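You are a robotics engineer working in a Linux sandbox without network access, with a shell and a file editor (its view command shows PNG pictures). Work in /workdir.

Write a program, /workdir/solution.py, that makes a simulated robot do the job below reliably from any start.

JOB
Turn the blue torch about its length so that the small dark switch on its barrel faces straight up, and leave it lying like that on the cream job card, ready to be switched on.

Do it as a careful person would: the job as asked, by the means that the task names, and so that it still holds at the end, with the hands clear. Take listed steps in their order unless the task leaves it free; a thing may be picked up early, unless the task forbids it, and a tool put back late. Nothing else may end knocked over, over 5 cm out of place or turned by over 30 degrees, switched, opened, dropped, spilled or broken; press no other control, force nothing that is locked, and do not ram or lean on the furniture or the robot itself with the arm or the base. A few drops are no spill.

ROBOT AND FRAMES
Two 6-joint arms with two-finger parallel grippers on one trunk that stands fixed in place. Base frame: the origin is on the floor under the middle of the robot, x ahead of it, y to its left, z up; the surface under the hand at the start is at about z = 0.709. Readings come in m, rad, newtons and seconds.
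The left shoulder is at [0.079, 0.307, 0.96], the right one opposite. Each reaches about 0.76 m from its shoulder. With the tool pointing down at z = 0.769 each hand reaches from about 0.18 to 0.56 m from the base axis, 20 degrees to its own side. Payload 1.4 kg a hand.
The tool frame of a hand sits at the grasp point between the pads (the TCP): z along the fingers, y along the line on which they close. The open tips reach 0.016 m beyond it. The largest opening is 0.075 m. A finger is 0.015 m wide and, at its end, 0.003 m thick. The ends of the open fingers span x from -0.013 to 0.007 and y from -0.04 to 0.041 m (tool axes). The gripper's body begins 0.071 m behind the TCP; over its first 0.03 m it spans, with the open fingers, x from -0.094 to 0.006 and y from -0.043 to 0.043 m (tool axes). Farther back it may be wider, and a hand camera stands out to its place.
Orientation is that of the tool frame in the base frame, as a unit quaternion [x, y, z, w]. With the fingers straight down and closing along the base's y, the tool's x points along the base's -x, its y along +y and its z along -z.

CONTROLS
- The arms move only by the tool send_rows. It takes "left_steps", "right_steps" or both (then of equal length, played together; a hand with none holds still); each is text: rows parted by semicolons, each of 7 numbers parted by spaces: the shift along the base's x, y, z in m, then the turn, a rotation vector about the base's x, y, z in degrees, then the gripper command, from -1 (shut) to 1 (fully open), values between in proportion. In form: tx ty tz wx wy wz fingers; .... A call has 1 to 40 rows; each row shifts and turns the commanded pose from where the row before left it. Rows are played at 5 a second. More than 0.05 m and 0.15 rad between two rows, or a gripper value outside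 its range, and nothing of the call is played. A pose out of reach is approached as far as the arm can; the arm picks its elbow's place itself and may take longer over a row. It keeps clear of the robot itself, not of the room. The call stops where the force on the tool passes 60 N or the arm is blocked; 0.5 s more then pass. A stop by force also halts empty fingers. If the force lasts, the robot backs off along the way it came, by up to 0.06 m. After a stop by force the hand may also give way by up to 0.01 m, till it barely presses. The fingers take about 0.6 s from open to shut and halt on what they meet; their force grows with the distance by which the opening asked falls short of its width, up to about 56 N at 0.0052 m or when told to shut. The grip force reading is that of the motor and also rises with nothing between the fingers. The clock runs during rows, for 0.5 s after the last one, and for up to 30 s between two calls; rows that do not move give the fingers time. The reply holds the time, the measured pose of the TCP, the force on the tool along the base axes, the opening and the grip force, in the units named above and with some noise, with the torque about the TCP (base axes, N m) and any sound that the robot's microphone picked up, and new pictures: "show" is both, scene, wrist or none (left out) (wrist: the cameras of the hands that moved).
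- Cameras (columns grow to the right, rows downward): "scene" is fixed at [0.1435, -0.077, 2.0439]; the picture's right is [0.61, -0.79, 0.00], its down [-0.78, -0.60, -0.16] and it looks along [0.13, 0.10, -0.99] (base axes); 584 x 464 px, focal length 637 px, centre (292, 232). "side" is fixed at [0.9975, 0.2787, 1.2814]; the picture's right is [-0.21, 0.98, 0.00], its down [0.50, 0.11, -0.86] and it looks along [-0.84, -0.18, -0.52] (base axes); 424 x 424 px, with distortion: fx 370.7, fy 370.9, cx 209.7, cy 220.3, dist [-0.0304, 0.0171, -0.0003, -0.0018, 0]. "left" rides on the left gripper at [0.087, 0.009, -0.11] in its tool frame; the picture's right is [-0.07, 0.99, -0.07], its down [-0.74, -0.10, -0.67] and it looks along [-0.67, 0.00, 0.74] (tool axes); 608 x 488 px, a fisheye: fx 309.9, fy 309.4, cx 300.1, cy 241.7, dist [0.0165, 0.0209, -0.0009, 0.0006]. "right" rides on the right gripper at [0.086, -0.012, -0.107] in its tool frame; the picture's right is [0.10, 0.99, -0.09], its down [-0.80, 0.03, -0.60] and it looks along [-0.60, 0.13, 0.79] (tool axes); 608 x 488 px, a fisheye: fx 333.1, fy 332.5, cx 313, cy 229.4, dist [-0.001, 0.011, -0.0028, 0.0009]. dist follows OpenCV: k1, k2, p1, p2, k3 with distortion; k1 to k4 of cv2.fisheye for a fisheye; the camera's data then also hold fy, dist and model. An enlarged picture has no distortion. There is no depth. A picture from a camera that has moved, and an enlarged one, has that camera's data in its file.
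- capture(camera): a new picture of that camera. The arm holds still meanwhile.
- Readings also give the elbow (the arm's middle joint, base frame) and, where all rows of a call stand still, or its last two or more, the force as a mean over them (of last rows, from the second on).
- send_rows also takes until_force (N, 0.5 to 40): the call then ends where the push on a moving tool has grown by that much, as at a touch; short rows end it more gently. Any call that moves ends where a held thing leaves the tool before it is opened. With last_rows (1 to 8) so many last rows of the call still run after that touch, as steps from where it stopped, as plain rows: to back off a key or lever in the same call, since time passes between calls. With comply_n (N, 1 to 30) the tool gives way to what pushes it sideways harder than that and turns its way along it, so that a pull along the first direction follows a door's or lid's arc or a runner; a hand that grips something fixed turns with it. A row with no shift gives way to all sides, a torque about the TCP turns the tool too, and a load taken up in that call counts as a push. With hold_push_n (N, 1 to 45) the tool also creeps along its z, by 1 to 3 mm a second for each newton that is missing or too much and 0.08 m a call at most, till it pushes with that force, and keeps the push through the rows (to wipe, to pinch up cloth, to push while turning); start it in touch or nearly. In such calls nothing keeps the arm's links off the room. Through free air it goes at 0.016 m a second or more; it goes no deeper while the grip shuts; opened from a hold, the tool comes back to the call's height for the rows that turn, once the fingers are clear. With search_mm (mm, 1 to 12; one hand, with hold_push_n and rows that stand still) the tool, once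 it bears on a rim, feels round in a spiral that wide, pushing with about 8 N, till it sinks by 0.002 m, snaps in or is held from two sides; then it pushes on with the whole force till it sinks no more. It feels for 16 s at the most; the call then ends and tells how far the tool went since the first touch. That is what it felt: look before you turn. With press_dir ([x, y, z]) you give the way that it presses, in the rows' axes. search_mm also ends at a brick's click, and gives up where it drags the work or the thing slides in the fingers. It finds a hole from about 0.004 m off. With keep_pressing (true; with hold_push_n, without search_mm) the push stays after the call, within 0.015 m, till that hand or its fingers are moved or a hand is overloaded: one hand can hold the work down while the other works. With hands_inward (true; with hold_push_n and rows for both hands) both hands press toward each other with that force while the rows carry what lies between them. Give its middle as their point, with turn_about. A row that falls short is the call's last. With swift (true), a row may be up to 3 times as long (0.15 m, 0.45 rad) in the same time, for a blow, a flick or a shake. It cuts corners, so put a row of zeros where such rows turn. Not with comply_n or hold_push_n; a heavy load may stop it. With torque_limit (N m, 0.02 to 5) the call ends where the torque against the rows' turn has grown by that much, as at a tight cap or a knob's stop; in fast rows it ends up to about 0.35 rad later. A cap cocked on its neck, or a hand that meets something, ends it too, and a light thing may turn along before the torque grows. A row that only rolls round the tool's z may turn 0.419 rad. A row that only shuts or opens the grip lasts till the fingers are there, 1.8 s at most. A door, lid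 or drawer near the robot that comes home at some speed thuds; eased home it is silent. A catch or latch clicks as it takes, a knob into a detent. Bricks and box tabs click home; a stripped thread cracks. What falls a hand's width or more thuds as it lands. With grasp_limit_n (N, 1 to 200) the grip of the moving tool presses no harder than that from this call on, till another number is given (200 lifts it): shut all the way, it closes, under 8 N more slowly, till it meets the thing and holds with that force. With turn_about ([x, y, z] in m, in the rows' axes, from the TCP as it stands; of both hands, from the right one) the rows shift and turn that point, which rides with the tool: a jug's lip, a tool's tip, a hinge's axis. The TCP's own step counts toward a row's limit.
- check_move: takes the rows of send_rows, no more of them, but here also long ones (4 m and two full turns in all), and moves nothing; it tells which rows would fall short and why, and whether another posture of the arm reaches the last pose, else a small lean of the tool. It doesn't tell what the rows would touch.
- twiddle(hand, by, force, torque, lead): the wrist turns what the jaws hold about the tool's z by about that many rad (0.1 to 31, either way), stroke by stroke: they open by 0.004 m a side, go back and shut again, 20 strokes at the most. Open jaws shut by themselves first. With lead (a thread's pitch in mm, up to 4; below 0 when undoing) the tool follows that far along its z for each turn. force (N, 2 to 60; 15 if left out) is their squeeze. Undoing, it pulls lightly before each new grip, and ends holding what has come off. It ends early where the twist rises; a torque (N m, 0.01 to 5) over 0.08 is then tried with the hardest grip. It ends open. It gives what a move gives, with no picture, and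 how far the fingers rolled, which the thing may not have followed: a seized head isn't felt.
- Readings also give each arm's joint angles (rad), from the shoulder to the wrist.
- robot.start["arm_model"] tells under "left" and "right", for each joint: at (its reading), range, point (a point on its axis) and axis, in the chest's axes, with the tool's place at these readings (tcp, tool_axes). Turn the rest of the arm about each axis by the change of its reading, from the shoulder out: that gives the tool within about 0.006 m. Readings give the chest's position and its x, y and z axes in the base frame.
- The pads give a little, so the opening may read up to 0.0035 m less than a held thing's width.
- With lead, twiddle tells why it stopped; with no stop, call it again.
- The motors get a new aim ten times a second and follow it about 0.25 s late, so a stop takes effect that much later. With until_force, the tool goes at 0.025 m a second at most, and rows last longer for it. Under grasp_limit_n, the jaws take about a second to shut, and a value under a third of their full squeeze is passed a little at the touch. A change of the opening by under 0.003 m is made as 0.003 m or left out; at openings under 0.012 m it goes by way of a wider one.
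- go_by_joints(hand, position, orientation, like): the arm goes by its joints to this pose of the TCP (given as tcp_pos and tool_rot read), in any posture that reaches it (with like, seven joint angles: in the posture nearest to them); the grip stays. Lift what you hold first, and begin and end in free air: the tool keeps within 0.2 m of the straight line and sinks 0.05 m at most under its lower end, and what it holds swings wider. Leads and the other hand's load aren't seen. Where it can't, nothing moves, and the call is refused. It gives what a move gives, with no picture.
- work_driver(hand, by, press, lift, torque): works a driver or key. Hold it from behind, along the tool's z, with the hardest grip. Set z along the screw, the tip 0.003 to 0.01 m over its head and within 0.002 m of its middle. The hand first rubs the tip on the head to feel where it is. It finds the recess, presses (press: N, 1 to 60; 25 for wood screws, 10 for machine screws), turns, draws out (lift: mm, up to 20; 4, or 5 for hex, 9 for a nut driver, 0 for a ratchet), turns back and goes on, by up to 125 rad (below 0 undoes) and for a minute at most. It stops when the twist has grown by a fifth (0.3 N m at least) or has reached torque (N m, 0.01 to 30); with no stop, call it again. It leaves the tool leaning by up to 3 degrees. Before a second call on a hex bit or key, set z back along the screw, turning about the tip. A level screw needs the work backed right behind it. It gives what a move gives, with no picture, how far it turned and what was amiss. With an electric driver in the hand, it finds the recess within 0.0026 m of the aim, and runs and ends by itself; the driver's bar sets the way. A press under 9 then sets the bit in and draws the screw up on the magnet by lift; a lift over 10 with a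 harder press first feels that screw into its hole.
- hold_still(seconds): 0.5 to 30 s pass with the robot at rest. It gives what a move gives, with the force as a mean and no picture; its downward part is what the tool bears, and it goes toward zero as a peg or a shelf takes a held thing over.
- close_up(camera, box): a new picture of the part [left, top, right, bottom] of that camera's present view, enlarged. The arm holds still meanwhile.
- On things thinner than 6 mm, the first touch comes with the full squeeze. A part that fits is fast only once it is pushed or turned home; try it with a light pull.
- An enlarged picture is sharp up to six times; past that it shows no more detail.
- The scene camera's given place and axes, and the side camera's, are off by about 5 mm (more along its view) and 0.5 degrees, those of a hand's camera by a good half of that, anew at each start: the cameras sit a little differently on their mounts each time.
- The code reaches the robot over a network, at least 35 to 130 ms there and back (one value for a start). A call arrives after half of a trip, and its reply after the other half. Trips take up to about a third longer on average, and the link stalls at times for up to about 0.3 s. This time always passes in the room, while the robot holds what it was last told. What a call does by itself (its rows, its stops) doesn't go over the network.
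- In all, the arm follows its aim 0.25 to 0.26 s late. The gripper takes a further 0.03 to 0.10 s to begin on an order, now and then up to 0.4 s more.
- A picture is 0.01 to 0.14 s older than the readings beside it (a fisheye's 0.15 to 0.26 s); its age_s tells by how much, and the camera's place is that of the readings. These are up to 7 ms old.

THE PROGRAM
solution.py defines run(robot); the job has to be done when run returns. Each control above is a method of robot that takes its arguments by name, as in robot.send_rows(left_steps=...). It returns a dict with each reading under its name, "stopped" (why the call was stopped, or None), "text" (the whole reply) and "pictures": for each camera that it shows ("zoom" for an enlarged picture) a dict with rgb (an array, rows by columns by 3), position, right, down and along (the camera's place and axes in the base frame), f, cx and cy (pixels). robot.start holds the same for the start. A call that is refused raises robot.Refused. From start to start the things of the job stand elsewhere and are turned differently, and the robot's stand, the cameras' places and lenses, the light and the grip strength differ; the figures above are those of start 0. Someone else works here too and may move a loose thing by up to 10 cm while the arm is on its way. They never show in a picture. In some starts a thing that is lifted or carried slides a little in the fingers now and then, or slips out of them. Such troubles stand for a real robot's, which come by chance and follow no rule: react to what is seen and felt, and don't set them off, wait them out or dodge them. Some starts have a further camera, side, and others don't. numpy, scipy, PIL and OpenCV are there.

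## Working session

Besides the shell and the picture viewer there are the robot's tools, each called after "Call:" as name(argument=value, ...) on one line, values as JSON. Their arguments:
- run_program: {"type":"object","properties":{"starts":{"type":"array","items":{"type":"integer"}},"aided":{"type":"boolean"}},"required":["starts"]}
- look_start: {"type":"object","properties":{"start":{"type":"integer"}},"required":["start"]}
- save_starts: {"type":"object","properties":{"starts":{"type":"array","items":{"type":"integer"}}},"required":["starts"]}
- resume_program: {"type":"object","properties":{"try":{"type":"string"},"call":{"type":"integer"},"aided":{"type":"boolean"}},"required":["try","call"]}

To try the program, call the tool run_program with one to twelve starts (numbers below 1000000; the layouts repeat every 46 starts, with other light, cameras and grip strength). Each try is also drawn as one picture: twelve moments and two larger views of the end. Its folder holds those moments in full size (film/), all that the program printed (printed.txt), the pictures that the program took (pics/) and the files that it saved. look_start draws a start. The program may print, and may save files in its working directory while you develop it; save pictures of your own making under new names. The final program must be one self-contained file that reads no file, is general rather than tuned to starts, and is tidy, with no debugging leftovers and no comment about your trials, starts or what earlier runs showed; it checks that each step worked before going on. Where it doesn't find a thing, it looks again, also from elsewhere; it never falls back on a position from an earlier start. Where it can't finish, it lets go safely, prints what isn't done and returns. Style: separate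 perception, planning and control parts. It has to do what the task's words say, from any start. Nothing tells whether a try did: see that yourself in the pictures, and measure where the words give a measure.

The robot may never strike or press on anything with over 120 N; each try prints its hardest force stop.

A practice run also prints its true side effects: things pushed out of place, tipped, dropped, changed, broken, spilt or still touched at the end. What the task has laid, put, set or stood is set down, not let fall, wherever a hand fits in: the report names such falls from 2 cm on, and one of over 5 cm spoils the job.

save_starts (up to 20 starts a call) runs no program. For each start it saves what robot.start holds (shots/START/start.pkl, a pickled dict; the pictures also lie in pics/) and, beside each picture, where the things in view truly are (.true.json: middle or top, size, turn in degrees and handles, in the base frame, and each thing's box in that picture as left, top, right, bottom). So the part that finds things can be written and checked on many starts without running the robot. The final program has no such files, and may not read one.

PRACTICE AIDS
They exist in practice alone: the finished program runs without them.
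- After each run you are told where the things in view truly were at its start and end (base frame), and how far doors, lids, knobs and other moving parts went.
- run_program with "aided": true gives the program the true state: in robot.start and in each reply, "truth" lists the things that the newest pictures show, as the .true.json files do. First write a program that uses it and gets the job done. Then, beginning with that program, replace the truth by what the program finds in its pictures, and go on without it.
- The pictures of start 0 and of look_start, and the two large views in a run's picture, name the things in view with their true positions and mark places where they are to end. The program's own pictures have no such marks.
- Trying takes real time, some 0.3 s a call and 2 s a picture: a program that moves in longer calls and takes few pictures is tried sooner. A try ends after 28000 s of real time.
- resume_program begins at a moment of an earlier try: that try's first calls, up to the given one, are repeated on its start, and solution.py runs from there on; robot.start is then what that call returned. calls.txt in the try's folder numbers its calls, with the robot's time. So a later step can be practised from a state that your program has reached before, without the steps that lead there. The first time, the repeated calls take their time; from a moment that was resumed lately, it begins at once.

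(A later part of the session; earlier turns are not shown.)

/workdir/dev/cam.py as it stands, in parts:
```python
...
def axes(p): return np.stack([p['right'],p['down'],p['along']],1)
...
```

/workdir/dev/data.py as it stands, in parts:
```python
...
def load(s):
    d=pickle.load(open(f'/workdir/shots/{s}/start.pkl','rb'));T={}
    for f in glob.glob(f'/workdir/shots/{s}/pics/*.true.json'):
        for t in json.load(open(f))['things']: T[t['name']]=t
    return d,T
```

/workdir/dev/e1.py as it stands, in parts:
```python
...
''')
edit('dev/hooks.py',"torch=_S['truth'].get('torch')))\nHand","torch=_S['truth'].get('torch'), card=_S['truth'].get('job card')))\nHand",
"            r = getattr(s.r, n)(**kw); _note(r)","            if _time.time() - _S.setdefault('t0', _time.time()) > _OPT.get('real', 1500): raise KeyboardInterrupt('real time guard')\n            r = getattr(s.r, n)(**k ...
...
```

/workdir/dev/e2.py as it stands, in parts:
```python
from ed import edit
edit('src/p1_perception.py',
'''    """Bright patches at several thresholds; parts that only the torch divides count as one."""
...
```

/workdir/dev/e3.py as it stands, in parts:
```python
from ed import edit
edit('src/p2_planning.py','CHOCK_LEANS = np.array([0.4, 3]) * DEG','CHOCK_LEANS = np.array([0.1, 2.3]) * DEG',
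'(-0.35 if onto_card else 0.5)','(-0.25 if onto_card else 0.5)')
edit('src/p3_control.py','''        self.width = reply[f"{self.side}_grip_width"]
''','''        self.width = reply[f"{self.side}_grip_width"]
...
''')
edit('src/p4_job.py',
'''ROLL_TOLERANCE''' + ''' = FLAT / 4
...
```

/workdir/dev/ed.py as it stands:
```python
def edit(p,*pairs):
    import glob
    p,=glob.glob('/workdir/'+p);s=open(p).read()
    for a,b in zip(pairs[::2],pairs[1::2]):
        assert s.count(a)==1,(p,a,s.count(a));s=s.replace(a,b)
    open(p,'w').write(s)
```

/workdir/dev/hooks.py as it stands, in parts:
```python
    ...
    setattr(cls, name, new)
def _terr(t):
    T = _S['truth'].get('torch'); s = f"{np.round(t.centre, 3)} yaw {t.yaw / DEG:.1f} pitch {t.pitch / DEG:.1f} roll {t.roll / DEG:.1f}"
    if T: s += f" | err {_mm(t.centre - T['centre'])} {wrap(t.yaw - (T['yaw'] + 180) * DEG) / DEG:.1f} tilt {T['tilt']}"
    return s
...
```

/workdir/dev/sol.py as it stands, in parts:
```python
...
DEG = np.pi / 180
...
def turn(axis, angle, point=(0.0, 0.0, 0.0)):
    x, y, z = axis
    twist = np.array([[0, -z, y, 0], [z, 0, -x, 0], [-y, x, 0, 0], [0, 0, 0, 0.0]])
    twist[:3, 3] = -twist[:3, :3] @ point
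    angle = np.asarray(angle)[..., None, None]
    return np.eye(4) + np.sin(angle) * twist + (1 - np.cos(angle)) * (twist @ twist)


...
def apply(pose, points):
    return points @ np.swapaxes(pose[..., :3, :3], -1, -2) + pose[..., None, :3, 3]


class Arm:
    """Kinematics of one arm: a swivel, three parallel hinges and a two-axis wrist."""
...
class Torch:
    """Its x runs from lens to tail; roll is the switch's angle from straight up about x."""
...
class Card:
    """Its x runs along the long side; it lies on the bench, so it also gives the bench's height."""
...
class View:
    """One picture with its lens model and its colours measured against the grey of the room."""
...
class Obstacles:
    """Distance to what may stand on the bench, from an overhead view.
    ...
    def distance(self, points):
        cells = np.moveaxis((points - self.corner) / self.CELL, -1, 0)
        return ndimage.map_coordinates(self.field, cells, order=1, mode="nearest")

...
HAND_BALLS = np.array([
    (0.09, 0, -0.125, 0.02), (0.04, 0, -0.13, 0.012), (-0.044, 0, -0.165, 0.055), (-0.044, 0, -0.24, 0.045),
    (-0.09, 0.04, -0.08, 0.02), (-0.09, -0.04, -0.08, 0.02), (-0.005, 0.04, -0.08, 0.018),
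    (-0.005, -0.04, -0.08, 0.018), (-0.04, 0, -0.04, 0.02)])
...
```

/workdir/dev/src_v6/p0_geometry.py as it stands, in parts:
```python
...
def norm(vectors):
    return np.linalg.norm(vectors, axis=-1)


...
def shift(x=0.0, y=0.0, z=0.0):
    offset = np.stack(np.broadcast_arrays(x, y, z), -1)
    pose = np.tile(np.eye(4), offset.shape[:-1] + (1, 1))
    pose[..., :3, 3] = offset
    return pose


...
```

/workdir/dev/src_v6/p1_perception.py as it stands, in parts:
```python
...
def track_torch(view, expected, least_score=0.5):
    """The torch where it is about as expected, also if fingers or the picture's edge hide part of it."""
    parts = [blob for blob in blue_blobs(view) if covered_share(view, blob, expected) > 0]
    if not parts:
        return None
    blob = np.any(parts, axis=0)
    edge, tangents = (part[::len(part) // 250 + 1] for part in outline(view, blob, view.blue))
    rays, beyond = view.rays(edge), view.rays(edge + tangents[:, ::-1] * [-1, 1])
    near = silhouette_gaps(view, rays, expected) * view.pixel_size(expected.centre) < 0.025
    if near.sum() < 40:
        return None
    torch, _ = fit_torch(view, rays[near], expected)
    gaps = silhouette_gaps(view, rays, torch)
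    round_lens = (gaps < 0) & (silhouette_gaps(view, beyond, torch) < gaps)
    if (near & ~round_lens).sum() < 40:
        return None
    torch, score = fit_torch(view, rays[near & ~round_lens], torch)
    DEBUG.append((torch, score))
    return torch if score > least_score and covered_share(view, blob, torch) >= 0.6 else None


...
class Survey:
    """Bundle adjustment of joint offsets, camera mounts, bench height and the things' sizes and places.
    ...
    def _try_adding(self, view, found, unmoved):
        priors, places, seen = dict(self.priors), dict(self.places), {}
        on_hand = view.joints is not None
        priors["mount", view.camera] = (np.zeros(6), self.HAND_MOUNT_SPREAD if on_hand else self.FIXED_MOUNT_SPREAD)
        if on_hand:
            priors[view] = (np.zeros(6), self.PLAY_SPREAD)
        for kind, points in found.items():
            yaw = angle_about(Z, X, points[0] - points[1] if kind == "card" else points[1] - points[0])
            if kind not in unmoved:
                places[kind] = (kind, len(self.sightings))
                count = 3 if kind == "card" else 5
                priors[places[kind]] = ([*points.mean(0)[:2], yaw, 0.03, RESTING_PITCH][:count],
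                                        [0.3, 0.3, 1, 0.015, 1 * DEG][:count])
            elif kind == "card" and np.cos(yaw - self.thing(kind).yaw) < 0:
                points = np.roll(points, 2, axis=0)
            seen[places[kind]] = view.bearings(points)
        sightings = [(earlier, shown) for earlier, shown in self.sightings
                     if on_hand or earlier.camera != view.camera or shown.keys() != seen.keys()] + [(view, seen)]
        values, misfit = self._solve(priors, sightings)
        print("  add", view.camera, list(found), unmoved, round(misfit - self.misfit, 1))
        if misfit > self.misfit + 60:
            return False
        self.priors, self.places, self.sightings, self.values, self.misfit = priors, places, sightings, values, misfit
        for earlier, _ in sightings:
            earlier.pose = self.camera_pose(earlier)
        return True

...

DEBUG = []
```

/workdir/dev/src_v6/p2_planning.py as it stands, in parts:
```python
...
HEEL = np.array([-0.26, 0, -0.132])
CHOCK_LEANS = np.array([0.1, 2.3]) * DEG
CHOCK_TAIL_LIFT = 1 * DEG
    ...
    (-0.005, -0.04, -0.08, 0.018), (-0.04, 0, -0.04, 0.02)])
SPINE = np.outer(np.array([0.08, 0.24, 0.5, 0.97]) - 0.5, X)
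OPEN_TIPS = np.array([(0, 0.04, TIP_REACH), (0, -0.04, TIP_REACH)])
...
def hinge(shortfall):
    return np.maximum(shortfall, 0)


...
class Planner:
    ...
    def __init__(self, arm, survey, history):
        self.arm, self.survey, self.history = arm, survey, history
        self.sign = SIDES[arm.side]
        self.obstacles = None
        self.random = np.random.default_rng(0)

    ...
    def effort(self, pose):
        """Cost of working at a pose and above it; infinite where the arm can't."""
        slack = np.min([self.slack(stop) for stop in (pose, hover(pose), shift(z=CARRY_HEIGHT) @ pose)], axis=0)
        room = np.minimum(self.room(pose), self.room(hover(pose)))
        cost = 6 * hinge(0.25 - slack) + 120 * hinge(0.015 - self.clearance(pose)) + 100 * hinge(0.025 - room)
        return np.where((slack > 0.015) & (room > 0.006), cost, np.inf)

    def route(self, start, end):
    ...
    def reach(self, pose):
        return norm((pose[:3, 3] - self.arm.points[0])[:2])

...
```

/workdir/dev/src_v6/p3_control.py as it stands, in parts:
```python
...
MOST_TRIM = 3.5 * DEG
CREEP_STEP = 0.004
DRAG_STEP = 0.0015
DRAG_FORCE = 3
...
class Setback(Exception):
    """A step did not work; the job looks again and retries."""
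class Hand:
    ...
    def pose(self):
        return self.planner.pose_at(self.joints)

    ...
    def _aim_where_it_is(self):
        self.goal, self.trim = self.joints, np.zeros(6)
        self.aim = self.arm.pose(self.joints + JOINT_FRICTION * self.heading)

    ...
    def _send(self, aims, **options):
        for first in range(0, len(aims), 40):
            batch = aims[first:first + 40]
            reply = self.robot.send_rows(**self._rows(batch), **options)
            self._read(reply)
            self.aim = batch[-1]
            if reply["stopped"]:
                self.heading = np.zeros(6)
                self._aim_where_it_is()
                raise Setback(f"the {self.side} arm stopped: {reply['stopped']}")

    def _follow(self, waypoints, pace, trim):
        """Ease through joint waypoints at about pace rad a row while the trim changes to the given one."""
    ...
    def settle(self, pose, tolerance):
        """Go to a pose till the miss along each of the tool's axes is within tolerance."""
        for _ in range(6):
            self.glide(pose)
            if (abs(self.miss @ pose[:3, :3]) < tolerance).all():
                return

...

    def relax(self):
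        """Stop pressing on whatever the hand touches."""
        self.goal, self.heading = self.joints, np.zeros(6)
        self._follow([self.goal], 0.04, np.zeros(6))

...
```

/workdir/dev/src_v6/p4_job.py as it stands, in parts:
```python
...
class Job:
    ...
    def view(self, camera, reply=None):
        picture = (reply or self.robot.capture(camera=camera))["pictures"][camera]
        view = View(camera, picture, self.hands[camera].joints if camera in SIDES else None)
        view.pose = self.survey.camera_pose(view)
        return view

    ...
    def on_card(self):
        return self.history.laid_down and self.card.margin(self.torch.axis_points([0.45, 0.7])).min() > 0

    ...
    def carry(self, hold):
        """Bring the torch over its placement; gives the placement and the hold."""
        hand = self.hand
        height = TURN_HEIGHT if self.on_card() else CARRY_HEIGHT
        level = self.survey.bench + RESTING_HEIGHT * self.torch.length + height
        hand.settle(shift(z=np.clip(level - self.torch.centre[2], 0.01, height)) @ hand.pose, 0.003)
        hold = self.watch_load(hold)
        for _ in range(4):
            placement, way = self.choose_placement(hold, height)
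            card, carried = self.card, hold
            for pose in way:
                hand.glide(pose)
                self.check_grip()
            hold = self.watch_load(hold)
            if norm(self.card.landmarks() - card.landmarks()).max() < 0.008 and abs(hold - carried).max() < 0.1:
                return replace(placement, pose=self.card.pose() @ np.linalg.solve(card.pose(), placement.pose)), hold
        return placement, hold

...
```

```bash
cd /workdir/dev && python - <<'E'
from ed import edit
edit('src/p1_perception.py','''    DEBUG.append((torch, score))
''','','''        print("  add", view.camera, list(found), unmoved, round(misfit - self.misfit, 1))
''','','''DEBUG = []
''','')
edit('dev/hooks.py','''def _terr(t):''','''DEBUG = []
_fit = fit_torch
def fit_torch(*a):
    o = _fit(*a); DEBUG.append(o); return o
_ta = Survey._try_adding
def _tadd(s, view, found, unmoved):
    m = s.misfit; o = _ta(s, view, found, unmoved); print("  add", view.camera, list(found), unmoved, o and round(s.misfit - m, 1)); return o
Survey._try_adding = _tadd
def _terr(t):''')
E
./build.sh hooks; cat > t_lift.py <<'E'
import sys,pickle,numpy as np
np.set_printoptions(precision=2,suppress=True,linewidth=220)
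D=np.pi/180
for a in sys.argv[1:]:
    run,s=a.split(':');L=pickle.load(open(f'/workdir/runs/{run}_start{s}/log.pkl','rb'));M=L['moves']
    for i,m in enumerate(M):
        if 'shut' in m['by']:
            print(a)
            for k in range(i-2,i+4):
                n=M[k];c=np.array(n['card']['centre'][:2])-M[i]['card']['centre'][:2] if n['card'] else 0
                print('  ',[b for b in n['by'] if b not in('_follow','glide','new')][0].ljust(7),'dp',(n['pose']-m['pose'])[:3,3]*1e3,'aim-q',(n['aims'][-1]-n['q1'])/D,'dq',(n['q1']-n['q0'])/D,'F',n['F'],'c',c*1e3,len(n['aims']))
E
python t_lift.py 028:33 | tail -22
```

```text
   settle  dp [-6.49 -6.57  6.21] aim-q [ 0.14 -2.58 -0.06 -2.64 -0.08  0.15] dq [-0.16  0.13 -1.26  2.16 -0.08 -0.17] F [-9.4, -6.3, -3.2] c [0. 0.] 3
028:33
   creep   dp [-2.29 -3.48  1.48] aim-q [ 0.42  0.73 -0.17 -0.21  0.52  0.1 ] dq [-0.04  1.08 -0.22 -0.12 -0.04  0.  ] F [-3.6, -2.0, 2.7] c [0. 1.] 3
   creep   dp [-1.01 -1.39 -0.71] aim-q [ 0.43  0.78 -0.21 -0.18  0.52  0.2 ] dq [ 0.16  0.61 -0.53 -0.35  0.09 -0.01] F [-3.7, -2.5, 2.1] c [0. 1.] 3
   shut    dp [0. 0. 0.] aim-q [ 0.31  0.67  0.04 -0.1   0.3  -0.2 ] dq [ 0.12  0.1  -0.25 -0.07  0.21  0.4 ] F [-2.4, -1.4, 1.9] c [0. 0.] 4
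   settle  dp [-5.79 -4.12  4.58] aim-q [ 0.38 -1.99 -0.02 -0.15 -0.04  0.26] dq [-0.19 -1.17  0.11  2.96 -0.2  -0.13] F [2.9, 0.7, -5.7] c [-8. -3.] 4
   settle  dp [-7.87 -3.59  5.14] aim-q [ 0.32 -2.52 -0.28 -0.86 -0.15  0.13] dq [ 0.14 -0.2  -0.    0.69  0.09  0.13] F [1.4, 0.2, -4.9] c [-10.  -3.] 3
   settle  dp [-7.25 -3.39 10.36] aim-q [ 0.33 -2.4  -0.93 -1.23 -0.13  0.28] dq [-0.   -0.68  0.22  0.17 -0.01 -0.13] F [5.7, 2.3, -5.2] c [-10.  -3.] 3
028:33
   creep   dp [-2.78 -2.78  1.68] aim-q [ 0.09  0.11  0.85 -1.3   0.2   0.19] dq [ 0.09  0.7  -0.51 -0.01  0.08  0.1 ] F [-5.0, -3.3, 1.4] c [0. 0.] 3
   creep   dp [-1.7  -0.79 -0.81] aim-q [ 0.11  0.19  0.82 -1.23  0.32  0.18] dq [ 0.11  0.6  -0.5  -0.3  -0.06  0.09] F [-4.9, -3.2, 1.5] c [0. 0.] 3
   shut    dp [0. 0. 0.] aim-q [ 0.1   0.04  1.21 -1.16  0.29  0.31] dq [ 0.01  0.16 -0.38 -0.07  0.03 -0.13] F [-1.8, -0.8, 1.0] c [0. 0.] 4
   settle  dp [-7.19 -3.7   3.61] aim-q [-0.02 -2.53  0.36 -0.56 -0.31 -0.02] dq [ 0.   -0.84 -0.42  3.66  0.08  0.06] F [4.0, 1.8, -4.3] c [-9. -3.] 4
   settle  dp [-8.94 -4.36  6.63] aim-q [ 0.03 -3.15  0.93 -2.62 -0.07  0.13] dq [-0.04 -0.17 -0.9   2.01 -0.21 -0.15] F [4.9, 2.5, -4.6] c [-12.  -5.] 3
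   settle  dp [-4.22 -1.68 13.41] aim-q [-0.06 -3.14  0.64 -2.37 -0.23  0.14] dq [ 0.08 -0.42 -0.27 -0.59  0.15  0.04] F [3.4, 1.4, -5.3] c [-12.  -5.] 3
028:33
   creep   dp [-1.86 -0.37  5.7 ] aim-q [-0.13  1.54 -1.29  0.37 -0.45 -0.38] dq [-0.18  0.4   0.09 -0.61 -0.09 -0.05] F [-3.8, -2.4, 1.1] c [0. 0.] 3
   creep   dp [-2.1  -0.38 -1.12] aim-q [-0.24  1.26 -1.12  0.12 -0.65 -0.54] dq [ 0.03  1.06 -0.64 -0.08  0.1   0.06] F [-7.6, -2.7, 2.4] c [0. 0.] 3
   shut    dp [0. 0. 0.] aim-q [-0.06  1.12 -0.64  0.07 -0.11 -0.29] dq [-0.17  0.14 -0.48  0.05 -0.54 -0.24] F [-2.4, -1.2, 1.2] c [0. 0.] 4
   settle  dp [-6.06 -2.15  3.36] aim-q [-0.01 -2.02 -0.07 -0.37  0.11 -0.14] dq [-0.06 -0.53 -0.53  2.93 -0.22  0.01] F [1.5, 1.4, -4.4] c [-8. -3.] 3
   settle  dp [-10.34  -3.22   5.86] aim-q [ 0.01 -2.07 -1.07 -1.06  0.36 -0.11] dq [-0.01 -0.83  0.77  0.82 -0.21 -0.02] F [-0.7, -0.8, -4.7] c [-10.  -3.] 3
   settle  dp [-5.69 -1.83 13.58] aim-q [ 0.04 -1.97 -1.24 -1.39  0.49 -0.15] dq [-0.06 -0.51 -0.45 -0.1  -0.13 -0.02] F [2.7, 1.7, -4.3] c [-10.  -3.] 3
```

```bash
cd /workdir/runs/028_start25 && ls . film | head -40; grep -n -E "^grasp|leant|Setback|survey|settle|creep" printed.txt | sed -n 14,44p | cut -c1-260; python - <<'E'
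import json,glob
d=json.load(open(glob.glob('/workdir/shots/25/pics/*scene*.true.json')[0]))
for t in (d if isinstance(d,list) else d['things']): print({k:v for k,v in t.items() if k in('name','centre','top','size','yaw')})
E
```

```text
.:
calls.txt
film
film.png
log.pkl
pics
printed.txt
solution.py

film:
00_0s.png
01_46s.png
02_70s.png
03_104s.png
04_130s.png
05_183s.png
06_228s.png
07_302s.png
08_359s.png
09_433s.png
10_482s.png
11_532s.png
51:      settle [0.9 1.1 0.2] F [1.9, 0.7, -4.6] w 0.0294
59:      creep [-0.2 -1.   0.3] F [0.3, 0.1, -0.4] w 0.0294 [0.709, 0.783]
64:grasp right pitch -10 lean -18 flip False at 0.46 cost 7.9 open True
67:      settle [-0.9 -1.2 -0.6] F [-0.2, 1.2, 2.4] w 0.0430
69:      settle [ 0.2  0.9 -0.6] F [1.8, 2.0, -2.0] w 0.0430
70:      creep [ 0.  -0.4  1.3] F [-2.1, 0.5, 3.1] w 0.0430 [0.708, 0.772]
72:      settle [-0.3  1.3 -0.4] F [0.7, 1.4, -4.1] w 0.0298
80:      creep [0.8 0.4 0.3] F [-0.2, 0.8, -0.6] w 0.0296 [0.712, 0.776]
87:grasp right pitch 18 lean 18 flip False at 0.46 cost 7.4 open True
89:grasp right pitch 18 lean 18 flip False at 0.46 cost 7.4 open True
91:grasp right pitch 18 lean 18 flip False at 0.46 cost 7.4 open True
93:   ! send_rows None ['the right forearm leant on something, up to 14 N']
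94:   ! send_rows None ['the right forearm leant on something, up to 17 N']
95:   ! send_rows stopped in row 3 (right hand): the arm was blocked (forearm on something outside); the commanded pose is now the measured one ['the right forearm leant on something, up to 21 N', 'stops so far: 1', 'stopped in row 3 (right hand): the arm was 
96:Setback: the right arm stopped: stopped in row 3 (right hand): the arm was blocked (forearm on something outside); the commanded pose is now the measured one.
102:grasp right pitch 18 lean 18 flip False at 0.46 cost 7.4 open True
106:   ! send_rows None ['the right forearm leant on something, up to 13 N', 'stops so far: 1']
107:   ! send_rows None ['the right forearm leant on something, up to 16 N', 'stops so far: 1']
108:   ! send_rows stopped in row 3 (right hand): the arm was blocked (forearm on something outside); the commanded pose is now the measured one ['the right forearm leant on something, up to 21 N', 'stops so far: 2', 'stopped in row 3 (right hand): the arm was
109:Setback: the right arm stopped: stopped in row 3 (right hand): the arm was blocked (forearm on something outside); the commanded pose is now the measured one.
115:grasp right pitch 18 lean 18 flip False at 0.46 cost 7.4 open True
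119:   ! send_rows None ['the right forearm leant on something, up to 16 N', 'stops so far: 2']
120:   ! send_rows None ['the right forearm leant on something, up to 17 N', 'stops so far: 2']
121:   ! send_rows stopped in row 3 (right hand): the arm was blocked (forearm on something outside); the commanded pose is now the measured one ['the right forearm leant on something, up to 21 N', 'stops so far: 3', 'stopped in row 3 (right hand): the arm was
122:Setback: the right arm stopped: stopped in row 3 (right hand): the arm was blocked (forearm on something outside); the commanded pose is now the measured one.
128:grasp right pitch 18 lean 18 flip False at 0.46 cost 7.4 open True
132:   ! send_rows None ['the right forearm leant on something, up to 15 N', 'stops so far: 3']
133:   ! send_rows None ['the right forearm leant on something, up to 18 N', 'stops so far: 3']
134:   ! send_rows stopped in row 3 (right hand): the arm was blocked (forearm on something outside); the commanded pose is now the measured one ['the right forearm leant on something, up to 21 N', 'stops so far: 4', 'stopped in row 3 (right hand): the arm was
135:Setback: the right arm stopped: stopped in row 3 (right hand): the arm was blocked (forearm on something outside); the commanded pose is now the measured one.
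141:grasp right pitch 18 lean 18 flip False at 0.46 cost 7.4 open True
{'name': 'torch', 'centre': [0.354, -0.014, 0.77], 'size': [0.173, 0.046, 0.046], 'yaw': 171.0}
{'name': 'job card', 'centre': [0.225, -0.228, 0.717], 'size': [0.143, 0.101, 0.0], 'yaw': 46.0}
{'name': 'steel shaft stand', 'centre': [0.564, 0.422, 0.735], 'size': [0.052, 0.052, 0.037], 'yaw': -155.0}
{'name': 'shaft blank', 'centre': [0.519, -0.321, 0.883], 'size': [0.01, 0.01, 0.127], 'yaw': -169.0}
{'name': 'shaft blank', 'centre': [0.528, -0.305, 0.889], 'size': [0.01, 0.01, 0.127], 'yaw': -171.0}
{'name': 'red parts bin', 'centre': [0.59, 0.279, 0.743], 'size': [0.157, 0.106, 0.053], 'yaw': 175.0}
{'name': 'shaft blank', 'centre': [0.54, -0.337, 0.883], 'size': [0.01, 0.01, 0.127], 'yaw': 2.0}
{'name': 'shaft blank', 'centre': [0.552, -0.34, 0.897], 'size': [0.01, 0.01, 0.127], 'yaw': 10.0}
{'name': 'shaft blank', 'centre': [0.549, -0.344, 0.889], 'size': [0.01, 0.01, 0.127], 'yaw': 5.0}
{'name': 'shaft blank', 'centre': [0.557, -0.328, 0.894], 'size': [0.01, 0.01, 0.127], 'yaw': 12.0}
{'name': 'shaft blank', 'centre': [0.569, -0.293, 0.896], 'size': [0.01, 0.01, 0.127], 'yaw': -165.0}
{'name': 'shaft blank', 'centre': [0.549, -0.367, 0.883], 'size': [0.01, 0.01, 0.127], 'yaw': 2.0}
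{'name': 'driving dog', 'centre': [0.356, -0.408, 0.723], 'size': [0.053, 0.021, 0.012], 'yaw': -167.0}
{'name': 'shaft blank', 'centre': [0.571, -0.336, 0.889], 'size': [0.01, 0.01, 0.127], 'yaw': 8.0}
{'name': 'shaft blank', 'centre': [0.564, -0.367, 0.89], 'size': [0.01, 0.01, 0.127], 'yaw': 4.0}
{'name': 'dog thumb screw', 'centre': [0.392, -0.4, 0.723]}
```

View /workdir/runs/028_start25/film/08_359s.png

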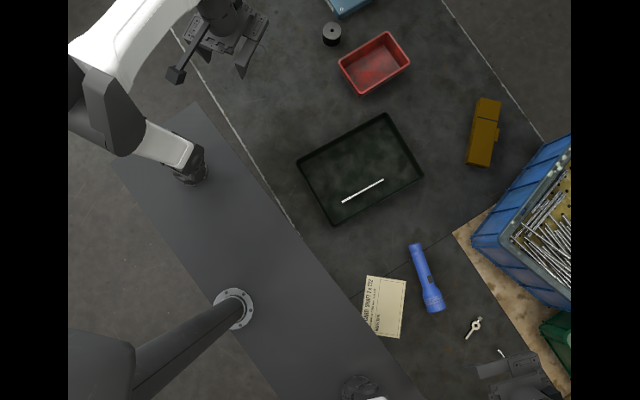

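```bash
cd /workdir/dev && python - <<'E'
import pickle,numpy as np
from sol import *
np.set_printoptions(precision=3,suppress=True,linewidth=200)
L=pickle.load(open('/workdir/runs/028_start25/log.pkl','rb'));M=L['moves']
import collections
k=[i for i,m in enumerate(M) if 'creep' in m['by'] and m['opening']>0][-1]
for m in M[k-4:k+1]: print(m['by'],m['pose'][:3,3],m['F'],(m['aims'][-1]-m['q1'])/DEG)
P=M[k]['pose'];print(P);print(apply(P,HAND_BALLS[:,:3]))
arm=Arm(L['start'],'right');print('wrist in tool',apply(np.linalg.inv(arm.tool),np.vstack([arm.points,arm.wrist])))
print('axes in tool',arm.axes@arm.tool[:3,:3]); print(arm.zero, M[k]['q1'])
q=M[k]['q1']+L['values']['right']
T=np.eye(4)
for i in range(6):
    print(i,apply(T,arm.points[i][None]));T=T@turn(arm.axes[i],q[i]-arm.zero[i],arm.points[i])
for t in L['start']['truth']:
    if 'blank' not in t['name']: print(t['name'],t.get('centre',t.get('top')),t.get('size'),t.get('yaw'))
E
```

```text
['_follow', 'glide', 'creep'] [ 0.251 -0.25   0.757] [-0.2, 0.8, 2.0] [-0.081  0.624 -0.693  1.389  0.831 -0.151]
['_follow', 'glide', 'creep'] [ 0.249 -0.253  0.753] [-1.5, 0.1, 1.6] [-0.263  0.452 -0.641  0.431  0.613 -0.434]
['_follow', 'glide', 'creep'] [ 0.255 -0.251  0.748] [-2.3, -0.8, 2.4] [-0.175  0.341 -0.508  0.962  0.615 -0.259]
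['_follow', 'glide', 'creep'] [ 0.256 -0.252  0.744] [-1.4, 1.0, 1.9] [-0.072  0.236 -0.452  1.034  0.608 -0.196]
['_follow', 'glide', 'creep'] [ 0.256 -0.253  0.741] [-2.1, 0.5, 3.1] [ 0.035  0.396 -0.44   0.558  0.601 -0.31 ]
[[-0.447 -0.873  0.197  0.256]
 [-0.873  0.378 -0.308 -0.253]
 [ 0.194 -0.31  -0.931  0.741]
 [ 0.     0.     0.     1.   ]]
[[ 0.191 -0.293  0.875]
 [ 0.212 -0.248  0.87 ]
 [ 0.243 -0.164  0.886]
 [ 0.228 -0.141  0.956]
 [ 0.245 -0.135  0.786]
 [ 0.315 -0.165  0.811]
 [ 0.207 -0.209  0.802]
 [ 0.277 -0.239  0.827]
 [ 0.266 -0.206  0.771]]
wrist in tool [[ 0.229 -0.034  0.065]
 [ 0.21  -0.031  0.024]
 [ 0.207 -0.029 -0.24 ]
 [-0.044  0.001 -0.24 ]
 [-0.083  0.005 -0.166]
 [-0.044  0.    -0.131]
 [-0.044  0.    -0.166]]
axes in tool [[ 0.002  0.007 -1.   ]
 [ 0.117  0.993  0.007]
 [ 0.117  0.993  0.007]
 [ 0.117  0.993  0.007]
 [ 0.993 -0.117 -0.   ]
 [ 0.    -0.     1.   ]]
[0.116 0.013 1.798 1.332 1.564 0.117] [ 0.644  0.466  2.53   0.205  1.929 -0.486]
0 [[ 0.06  -0.3    0.919]]
1 [[ 0.076 -0.288  0.96 ]]
2 [[ 0.17  -0.218  1.196]]
3 [[ 0.244 -0.162  0.961]]
4 [[ 0.274 -0.14   0.886]]
5 [[ 0.249 -0.174  0.855]]
torch [0.354, -0.014, 0.77] [0.173, 0.046, 0.046] 171.0
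job card [0.225, -0.228, 0.717] [0.143, 0.101, 0.0] 46.0
steel shaft stand [0.564, 0.422, 0.735] [0.052, 0.052, 0.037] -155.0
red parts bin [0.59, 0.279, 0.743] [0.157, 0.106, 0.053] 175.0
driving dog [0.356, -0.408, 0.723] [0.053, 0.021, 0.012] -167.0
dog thumb screw [0.392, -0.4, 0.723] None None
```

```bash
cd /workdir/dev && python - <<'E'
import pickle,numpy as np
from sol import *
np.set_printoptions(precision=3,suppress=True,linewidth=200)
L=pickle.load(open('/workdir/runs/028_start25/log.pkl','rb'));M=L['moves']
k=[i for i,m in enumerate(M) if 'settle' in m['by'] and m['opening']>0][-1]
for m in M[k-4:k+1]: print(m['by'],m['pose'][:3,3],m['F'],(m['aims'][-1]-m['q1'])/DEG)
P=M[k]['pose'];print(P);print(apply(P,HAND_BALLS[:,:3]))
arm=Arm(L['start'],'right')
q=M[k]['q1']+L['values']['right'];print(q)
T=np.eye(4)
for i in range(6):
    print(i,apply(T,arm.points[i][None]));T=T@turn(arm.axes[i],q[i]-arm.zero[i],arm.points[i])
v=[v for v in L['views'] if v['camera']=='scene' and v['picture'] is not None][-1]
V=View('scene',v['picture']);V.pose=v['pose']
O=Obstacles(V,Card(**v['card']),Torch(**v['torch']))
print(O.distance(apply(P,HAND_BALLS[:,:3]))-HAND_BALLS[:,3], v['bench'])
for z in (.8,.86,.9,.94):
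    print(z,[round(float(next((x for x in np.arange(.3,.7,.005) if O.distance(np.array([[x,y,z]]))[0]<0.002),np.nan)),3) for y in (-.1,-.15,-.2,-.25,-.3)])
E
```

```text
['_follow', 'travel', 'hover_over_torch'] [ 0.372 -0.258  0.819] [-3.2, -0.4, 0.2] [ 0.491  0.171 -0.073 -0.348 -0.095 -0.322]
['open_to', 'pick', 'do'] [ 0.374 -0.257  0.819] [-4.3, -0.2, -0.3] [ 0.003  0.62  -0.341  0.021 -0.118  0.239]
['_follow', 'glide', 'settle'] [ 0.383 -0.25   0.791] [-1.6, -4.2, 6.9] [1.365 3.74  1.262 1.45  0.438 0.83 ]
['_follow', 'glide', 'settle'] [ 0.385 -0.25   0.788] [-3.6, -4.8, 10.6] [1.992 5.334 1.753 3.15  0.227 0.485]
['_follow', 'glide', 'settle'] [ 0.393 -0.249  0.787] [0.4, -0.4, 1.1] [ 2.652  6.865  2.478  6.132 -0.062  0.413]
[[-0.406 -0.913 -0.036  0.393]
 [-0.857  0.367  0.363 -0.249]
 [-0.318  0.178 -0.931  0.787]
 [ 0.     0.     0.     1.   ]]
[[ 0.361 -0.372  0.875]
 [ 0.381 -0.331  0.895]
 [ 0.417 -0.272  0.954]
 [ 0.419 -0.299  1.024]
 [ 0.396 -0.187  0.897]
 [ 0.469 -0.216  0.883]
 [ 0.361 -0.26   0.87 ]
 [ 0.434 -0.289  0.856]
 [ 0.411 -0.23   0.837]]
[ 0.078  0.555  1.915  0.679  1.198 -1.083]
0 [[ 0.06  -0.3    0.919]]
1 [[ 0.08  -0.298  0.96 ]]
2 [[ 0.219 -0.288  1.184]]
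3 [[ 0.417 -0.272  1.03 ]]
4 [[ 0.456 -0.269  0.955]]
5 [[ 0.416 -0.259  0.923]]
[0.124 0.107 0.024 0.057 0.095 0.019 0.117 0.044 0.067] 0.7123050094674027
0.8 [0.62, nan, 0.605, 0.495, 0.5]
0.86 [0.62, nan, 0.605, 0.495, 0.5]
0.9 [nan, nan, 0.605, 0.495, 0.5]
0.94 [nan, nan, 0.605, 0.495, 0.5]
```

```bash
cd /workdir/runs/028_start25 && ls pics | grep side | head -20; ls /workdir/shots/25/pics
```

```text
000_side.json
000_side.png
005_side.json
005_side.png
000_left.json
000_left.png
000_left.true.json
000_right.json
000_right.png
000_right.true.json
000_scene.json
000_scene.png
000_scene.true.json
000_side.json
000_side.png
000_side.true.json
```

```bash
cd /workdir/dev && python - <<'E'
from ed import edit
edit('src/p2_planning.py',
'''SPINE = np.outer''','''WRIST, WRIST_BERTH = HAND_BALLS[2:3, :3], 0.095
SPINE = np.outer''',
'''        self.obstacles = None
        self.random''','''        self.obstacles, self.bumps = None, []
        self.random''',
'''        return np.where((slack > 0.015) & (room > 0.006), cost, np.inf)
''','''        wrist = apply(pose, WRIST)
        cost += 800 * hinge(WRIST_BERTH - self.obstacles.distance(wrist))[..., 0]
        for bump in self.bumps:
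            cost += 800 * hinge(0.035 - norm(wrist - apply(bump, WRIST)))[..., 0]
        return np.where((slack > 0.015) & (room > 0.006), cost, np.inf)
''',
'CHOCK_LEANS = np.array([0.1, 2.3]) * DEG','CHOCK_LEANS = np.array([0.7, 2.5]) * DEG')
edit('src/p3_control.py',
'''            if reply["stopped"]:
                self.heading = np.zeros(6)
                self._aim_where_it_is()
                raise Setback(f"the {self.side} arm stopped: {reply['stopped']}")
''','''            if bumped := "leant on" in reply["text"]:
                self.planner.bumps.append(self.pose)
            if reply["stopped"] or bumped:
                self.heading = np.zeros(6)
                self._aim_where_it_is()
                raise Setback(f"the {self.side} arm stopped: {reply['stopped'] or 'it touched something'}")
''',
'''    def relax(self):''','''    def lift_off(self):
        """Rise a little by the shoulder alone, so that the load does not slide on the bench while the shoulder lags."""
        step = LIFT_OFF / self.planner.reach(self.pose)
        goal, trim = self.joints - step * SHOULDER, self.trim + self.goal - self.joints
        self.goal, self.trim = self.joints, trim
        for _ in range(5):
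            self._follow([goal], 0.04, trim)
            lag = (self.joints - goal) @ SHOULDER
            if lag < step / 2:
                break
            trim = trim - lag * SHOULDER

    def relax(self):''',
'''CREEP_STEP = 0.004
''','''SHOULDER = np.eye(6)[1]
LIFT_OFF = 0.008
CREEP_STEP = 0.004
''')
E
grep -n "_aim_where_it_is" ../src/*.py; grep -rn "commanded pose is now" /workdir/runs/02[5-8]*/printed.txt | cut -d: -f3- | cut -c1-170 | sort | uniq -c | sort -rn | head; grep -rh "^   !" /workdir/runs/02[5-8]*/printed.txt | sed 's/[0-9.]\+/N/g' | cut -c1-200 | sort | uniq -c | sort -rn | head -20
```

```text
../src/p3_control.py:36:        self._aim_where_it_is()
../src/p3_control.py:52:    def _aim_where_it_is(self):
../src/p3_control.py:74:                self._aim_where_it_is()
../src/p3_control.py:98:        self._aim_where_it_is()
     10    ! send_rows stopped in row 3 (right hand): the arm was blocked (forearm on something outside); the commanded pose is now the measured one ['the right forearm leant on 
      9 Setback: the right arm stopped: stopped in row 3 (right hand): the arm was blocked (forearm on something outside); the commanded pose is now the measured one.
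      5    ! send_rows stopped in row 5 (right hand): the held thing left the tool; the commanded pose is now the measured one ['stopped in row 5 (right hand): the held thing lef
      5    ! send_rows stopped in row 3 (right hand): the held thing left the tool; the commanded pose is now the measured one ['stopped in row 3 (right hand): the held thing lef
      4 Setback: the right arm stopped: stopped in row 3 (right hand): the held thing left the tool; the commanded pose is now the measured one.
      3 Trying again: the right arm stopped: stopped in row 5 (right hand): the held thing left the tool; the commanded pose is now the measured one.
      2 Setback: the right arm stopped: stopped in row 5 (right hand): the held thing left the tool; the commanded pose is now the measured one.
      1 Trying again: the right arm stopped: stopped in row 3 (right hand): the held thing left the tool; the commanded pose is now the measured one.
      1 Trying again: the right arm stopped: stopped in row 3 (right hand): the arm was blocked (forearm on something outside); the commanded pose is now the measured one.
      1 Trying again: the left arm stopped: stopped in row 6 (left hand): the held thing left the tool; the commanded pose is now the measured one.
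    126    ! check_move None ["right hand would fall short: row N (row N: the arm would meet the robot's body; short by N m and N rad; no clear posture reaches the last pose from here; it does with the tool t
     89    ! send_rows None ['stops so far: N']
     16    ! send_rows None ['the right forearm leant on something, up to N N', 'stops so far: N']
     11    ! send_rows stopped in row N (right hand): the held thing left the tool; the commanded pose is now the measured one ['stopped in row N (right hand): the held thing left the tool; the commanded pose
     10    ! send_rows stopped in row N (right hand): the arm was blocked (forearm on something outside); the commanded pose is now the measured one ['the right forearm leant on something, up to N N', 'stops 
      9    ! send_rows None ['the right forearm leant on something, up to N N']
      3    ! check_move None ["right hand would fall short: row N, N (row N: the arm would meet the robot's body; short by N m and N rad; no clear posture reaches the last pose from here; it does with the too
      1    ! send_rows stopped in row N (left hand): the held thing left the tool; the commanded pose is now the measured one ['stopped in row N (left hand): the held thing left the tool; the commanded pose i
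      1    ! send_rows None ["right hand out of reach, approached as far as the arm can: row N (row N: the arm would meet the robot's body; short by N m and N rad)"]
      1    ! hold_still None ['stops so far: N']
      1    ! check_move None ["right hand would fall short: row N, N (row N: the arm would meet the robot's body; short by N m and N rad; another posture of the arm reaches the last pose)"]
```

```bash
cd /workdir/dev && python - <<'E'
from ed import edit
edit('src/p3_control.py',
'''            self.aim = batch[-1]
''','''            self.aim = self.arm.pose(self.joints) if reply["stopped"] else batch[-1]
''',
'''                self.heading = np.zeros(6)
                self._aim_where_it_is()
                raise''','''                self.goal, self.trim, self.heading = self.joints, np.zeros(6), np.zeros(6)
                raise''',
'''        goal, trim = self.joints - step * SHOULDER, self.trim + self.goal - self.joints
        self.goal, self.trim = self.joints, trim
''','''        start, goal, trim = self.joints, self.goal - step * SHOULDER, self.trim
''','''            lag = (self.joints - goal) @ SHOULDER
''','''            lag = step - (start - self.joints) @ SHOULDER
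''')
edit('src/p4_job.py','''        hand.settle(shift(z=np.clip(level - self.torch.centre[2], 0.01, height)) @ hand.pose, 0.003)
''','''        lifted = shift(z=np.clip(level - self.torch.centre[2], 0.01, height)) @ hand.pose
        if self.on_card():
            hand.lift_off()
        hand.settle(lifted, 0.003)
''')
E
./build.sh hooks && timeout 500 python t_plan.py | tail -40
```

```text
 0 |r 27.1 p2 l0 sw40 o6 sl0.75 r18 |r  3.7 p-6 l18 sw5 o26 sl0.89 r-2 E1 |r  4.0 p-6 l-18 sw0 o26 sl0.89 r-2 E1 t6
 1 |r 50.3 p18 l0 sw-20 o6 sl1.18 r-90 |r 38.4 p18 l-18 sw0 o6 sl1.01 r-54 |r 26.4 p18 l-18 sw0 o6 sl0.93 r-18 |r  3.3 p18 l-18 sw-15 o24 sl0.91 r2 E1 |r  3.6 p18 l18 sw0 o24 sl0.91 r2 E1 t18
 2 |r 26.7 p18 l0 sw20 o17 sl0.68 r18 |r  3.7 p18 l18 sw-72 o34 sl0.66 r2 E-1 |r  3.6 p18 l18 sw0 o34 sl0.66 r2 E-1 t9
 3 |r 26.8 p18 l0 sw60 o15 sl0.79 r18 |r  2.9 p18 l18 sw-8 o20 sl0.75 r2 E1 |r  3.2 p18 l18 sw0 o20 sl0.75 r2 E1 t8
 4 |r 26.6 p18 l0 sw10 o15 sl0.64 r18 |r  3.0 p14 l18 sw15 o20 sl0.71 r-2 E-1 |r  3.2 p14 l-18 sw0 o20 sl0.71 r-2 E-1 t5
 5 |l 26.5 p18 l0 sw-60 o7 sl0.71 r18 |l  3.7 p18 l18 sw12 o26 sl0.81 r-2 E1 |l  3.9 p18 l-18 sw0 o26 sl0.81 r-2 E1 t8
 6 |r 28.0 p42 l0 sw60 o7 sl0.86 r18 |r  3.4 p18 l18 sw-12 o24 sl1.00 r2 E-1 |r  3.6 p18 l18 sw0 o24 sl1.00 r2 E-1 t10
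 7 |r 26.4 p18 l0 sw20 o6 sl0.70 r18 |r  3.1 p14 l18 sw8 o22 sl0.73 r-2 E-1 |r  3.4 p14 l-18 sw0 o22 sl0.73 r-2 E-1 t8
 8 |r 27.6 p18 l0 sw70 o25 sl1.16 r18 |r  3.1 p18 l18 sw-14 o25 sl1.13 r2 E1 |r  3.4 p18 l18 sw0 o25 sl1.13 r2 E1 t11
 9 |r 26.3 p18 l0 sw20 o6 sl0.82 r18 |r  3.4 p18 l18 sw18 o24 sl0.76 r-2 E1 |r  3.6 p18 l-18 sw0 o24 sl0.76 r-2 E1 t8
10 |r 26.4 p22 l0 sw-20 o7 sl0.92 r18 |r  3.5 p18 l18 sw-16 o25 sl0.88 r2 E-1 |r  3.7 p18 l18 sw0 o25 sl0.88 r2 E-1 t11
11 |r 26.7 p18 l0 sw40 o7 sl1.18 r18 |r  2.8 p18 l18 sw-9 o19 sl1.22 r2 E1 |r  3.0 p18 l18 sw0 o19 sl1.22 r2 E1 t12
12 |r 26.6 p18 l0 sw70 o6 sl0.97 r18 |r  3.0 p18 l18 sw-11 o21 sl1.09 r2 E-1 |r  3.3 p18 l18 sw0 o21 sl1.09 r2 E-1 t10
13 |l 34.4 p50 l0 sw-40 o41 sl0.34 r18 |r  3.9 p22 l18 sw23 o27 sl0.53 r2 E-1 |r  4.1 p22 l18 sw0 o27 sl0.53 r2 E-1 t5
14 |l 41.5 p50 l18 sw-80 o8 sl0.86 r18 |r  5.3 p-26f l18 sw-74 o25 sl0.46 r2 E1 |r  5.2 p-26f l18 sw0 o25 sl0.46 r2 E1 t3
15 |r 26.5 p26 l0 sw30 o7 sl1.07 r18 |r  3.4 p18 l18 sw-10 o24 sl0.99 r2 E1 |r  3.7 p18 l18 sw0 o24 sl0.99 r2 E1 t11
16 |r 26.9 p2 l0 sw60 o7 sl0.75 r18 |r  3.9 p-10 l18 sw9 o24 sl0.94 r-2 E1 |r  4.7 p-10 l-18 sw0 o24 sl0.94 r-2 E1 t6
17 |r 26.5 p2 l0 sw-20 o6 sl0.80 r18 |r  3.6 p2 l18 sw11 o26 sl0.76 r-2 E1 |r  3.8 p2 l-18 sw0 o26 sl0.76 r-2 E1 t4
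18 |r 27.7 p18 l0 sw-50 o6 sl0.49 r18 |r  3.8 p2 l18 sw-10 o21 sl0.45 r2 E1 |r  3.4 p14 l18 sw0 o21 sl0.32 r2 E1 t9
19 |r 27.2 p46 l0 sw30 o16 sl1.22 r18 |r  3.6 p30 l18 sw-3 o24 sl0.84 r2 E-1 |r  3.8 p26 l18 sw0 o24 sl0.70 r2 E-1 t4
20 |l 40.8 p46 l-18 sw-20 o7 sl1.11 r18 |l  4.2 p42 l18 sw-15 o27 sl0.66 r2 E1 |l  4.3 p38 l18 sw0 o27 sl0.50 r2 E1 t3
21 |r 26.4 p10 l0 sw-10 o7 sl0.92 r18 |r  3.7 p10 l18 sw10 o25 sl0.95 r-2 E-1 |r  3.9 p10 l-18 sw0 o25 sl0.95 r-2 E-1 t6
22 |r 30.6 p50 l0 sw0 o15 sl1.13 r18 |r  3.1 p18 l18 sw16 o22 sl0.47 r-2 E1 |r  3.3 p18 l-18 sw0 o22 sl0.47 r-2 E1 t6
23 |r 27.6 p46 l0 sw-50 o6 sl0.76 r18 |r  3.4 p34 l18 sw7 o23 sl0.62 r-2 E-1 |r  3.8 p38 l-18 sw0 o23 sl0.76 r-2 E-1 t4
24 |r 26.3 p18 l0 sw10 o6 sl1.05 r18 |r  3.3 p18 l18 sw17 o23 sl1.14 r-2 E1 |r  3.5 p18 l-18 sw0 o23 sl1.14 r-2 E1 t11
25 |r 28.6 p-6 l0 sw70 o25 sl0.56 r18 |r  5.9 p-10 l18 sw5 o37 sl0.67 r-2 E1 |r  7.4 p-10 l-18 sw0 o37 sl0.67 r-2 E1 t5
26 |r 50.6 p38 l0 sw-20 o6 sl1.05 r-90 |r 38.8 p38 l-18 sw0 o6 sl1.16 r-54 |r 26.8 p38 l-18 sw0 o6 sl1.12 r-18 |r  3.9 p38 l-18 sw6 o25 sl1.05 r-2 E-1 |r  4.0 p30 l-18 sw0 o25 sl1.06 r-2 E-1 t12
27 |r 26.5 p18 l0 sw-60 o6 sl0.36 r18 |r  3.4 p18 l18 sw10 o24 sl0.54 r-2 E1 |r  4.2 p18 l-18 sw0 o24 sl0.54 r-2 E1 t12
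28 |l 27.1 p34 l0 sw-50 o8 sl0.70 r18 |l  3.4 p30 l18 sw-12 o22 sl0.57 r2 E1 |r  3.6 p18 l18 sw86 o22 sl0.83 r-2 E-1 t7
29 |r 26.3 p18 l0 sw-20 o7 sl0.85 r18 |r  3.6 p18 l18 sw8 o25 sl0.92 r-2 E-1 |r  3.8 p22 l-18 sw0 o25 sl1.00 r-2 E-1 t5
30 |l 41.3 p46 l-18 sw-60 o7 sl0.49 r18 |r  3.7 p26 l18 sw78 o22 sl0.62 r-2 E1 |r  3.6 p26 l-18 sw0 o22 sl0.62 r-2 E1 t4
31 |r 27.7 p46 l0 sw60 o7 sl0.74 r18 |r  3.3 p18 l18 sw-14 o24 sl1.06 r2 E-1 |r  3.6 p18 l18 sw0 o24 sl1.06 r2 E-1 t8
32 |r 26.4 p6 l0 sw-10 o7 sl0.92 r18 |r  3.7 p6 l18 sw-14 o25 sl0.86 r2 E-1 |r  4.0 p6 l18 sw0 o25 sl0.86 r2 E-1 t6
33 |r 28.0 p50 l0 sw-60 o7 sl0.62 r18 |r  3.7 p38 l18 sw-10 o33 sl0.36 r2 E1 |r  3.9 p38 l18 sw86 o25 sl0.35 r-2 E-1 t4
34 |r 26.8 p18 l0 sw50 o15 sl0.74 r18 |r  2.9 p18 l18 sw-6 o20 sl0.71 r2 E1 |r  3.2 p18 l18 sw0 o20 sl0.71 r2 E1 t7
35 |r 27.0 p38 l0 sw-60 o6 sl0.33 r18 |r  3.4 p38 l18 sw-8 o25 sl0.42 r2 E-1 |r  3.7 p38 l18 sw0 o25 sl0.42 r2 E-1 t5
```

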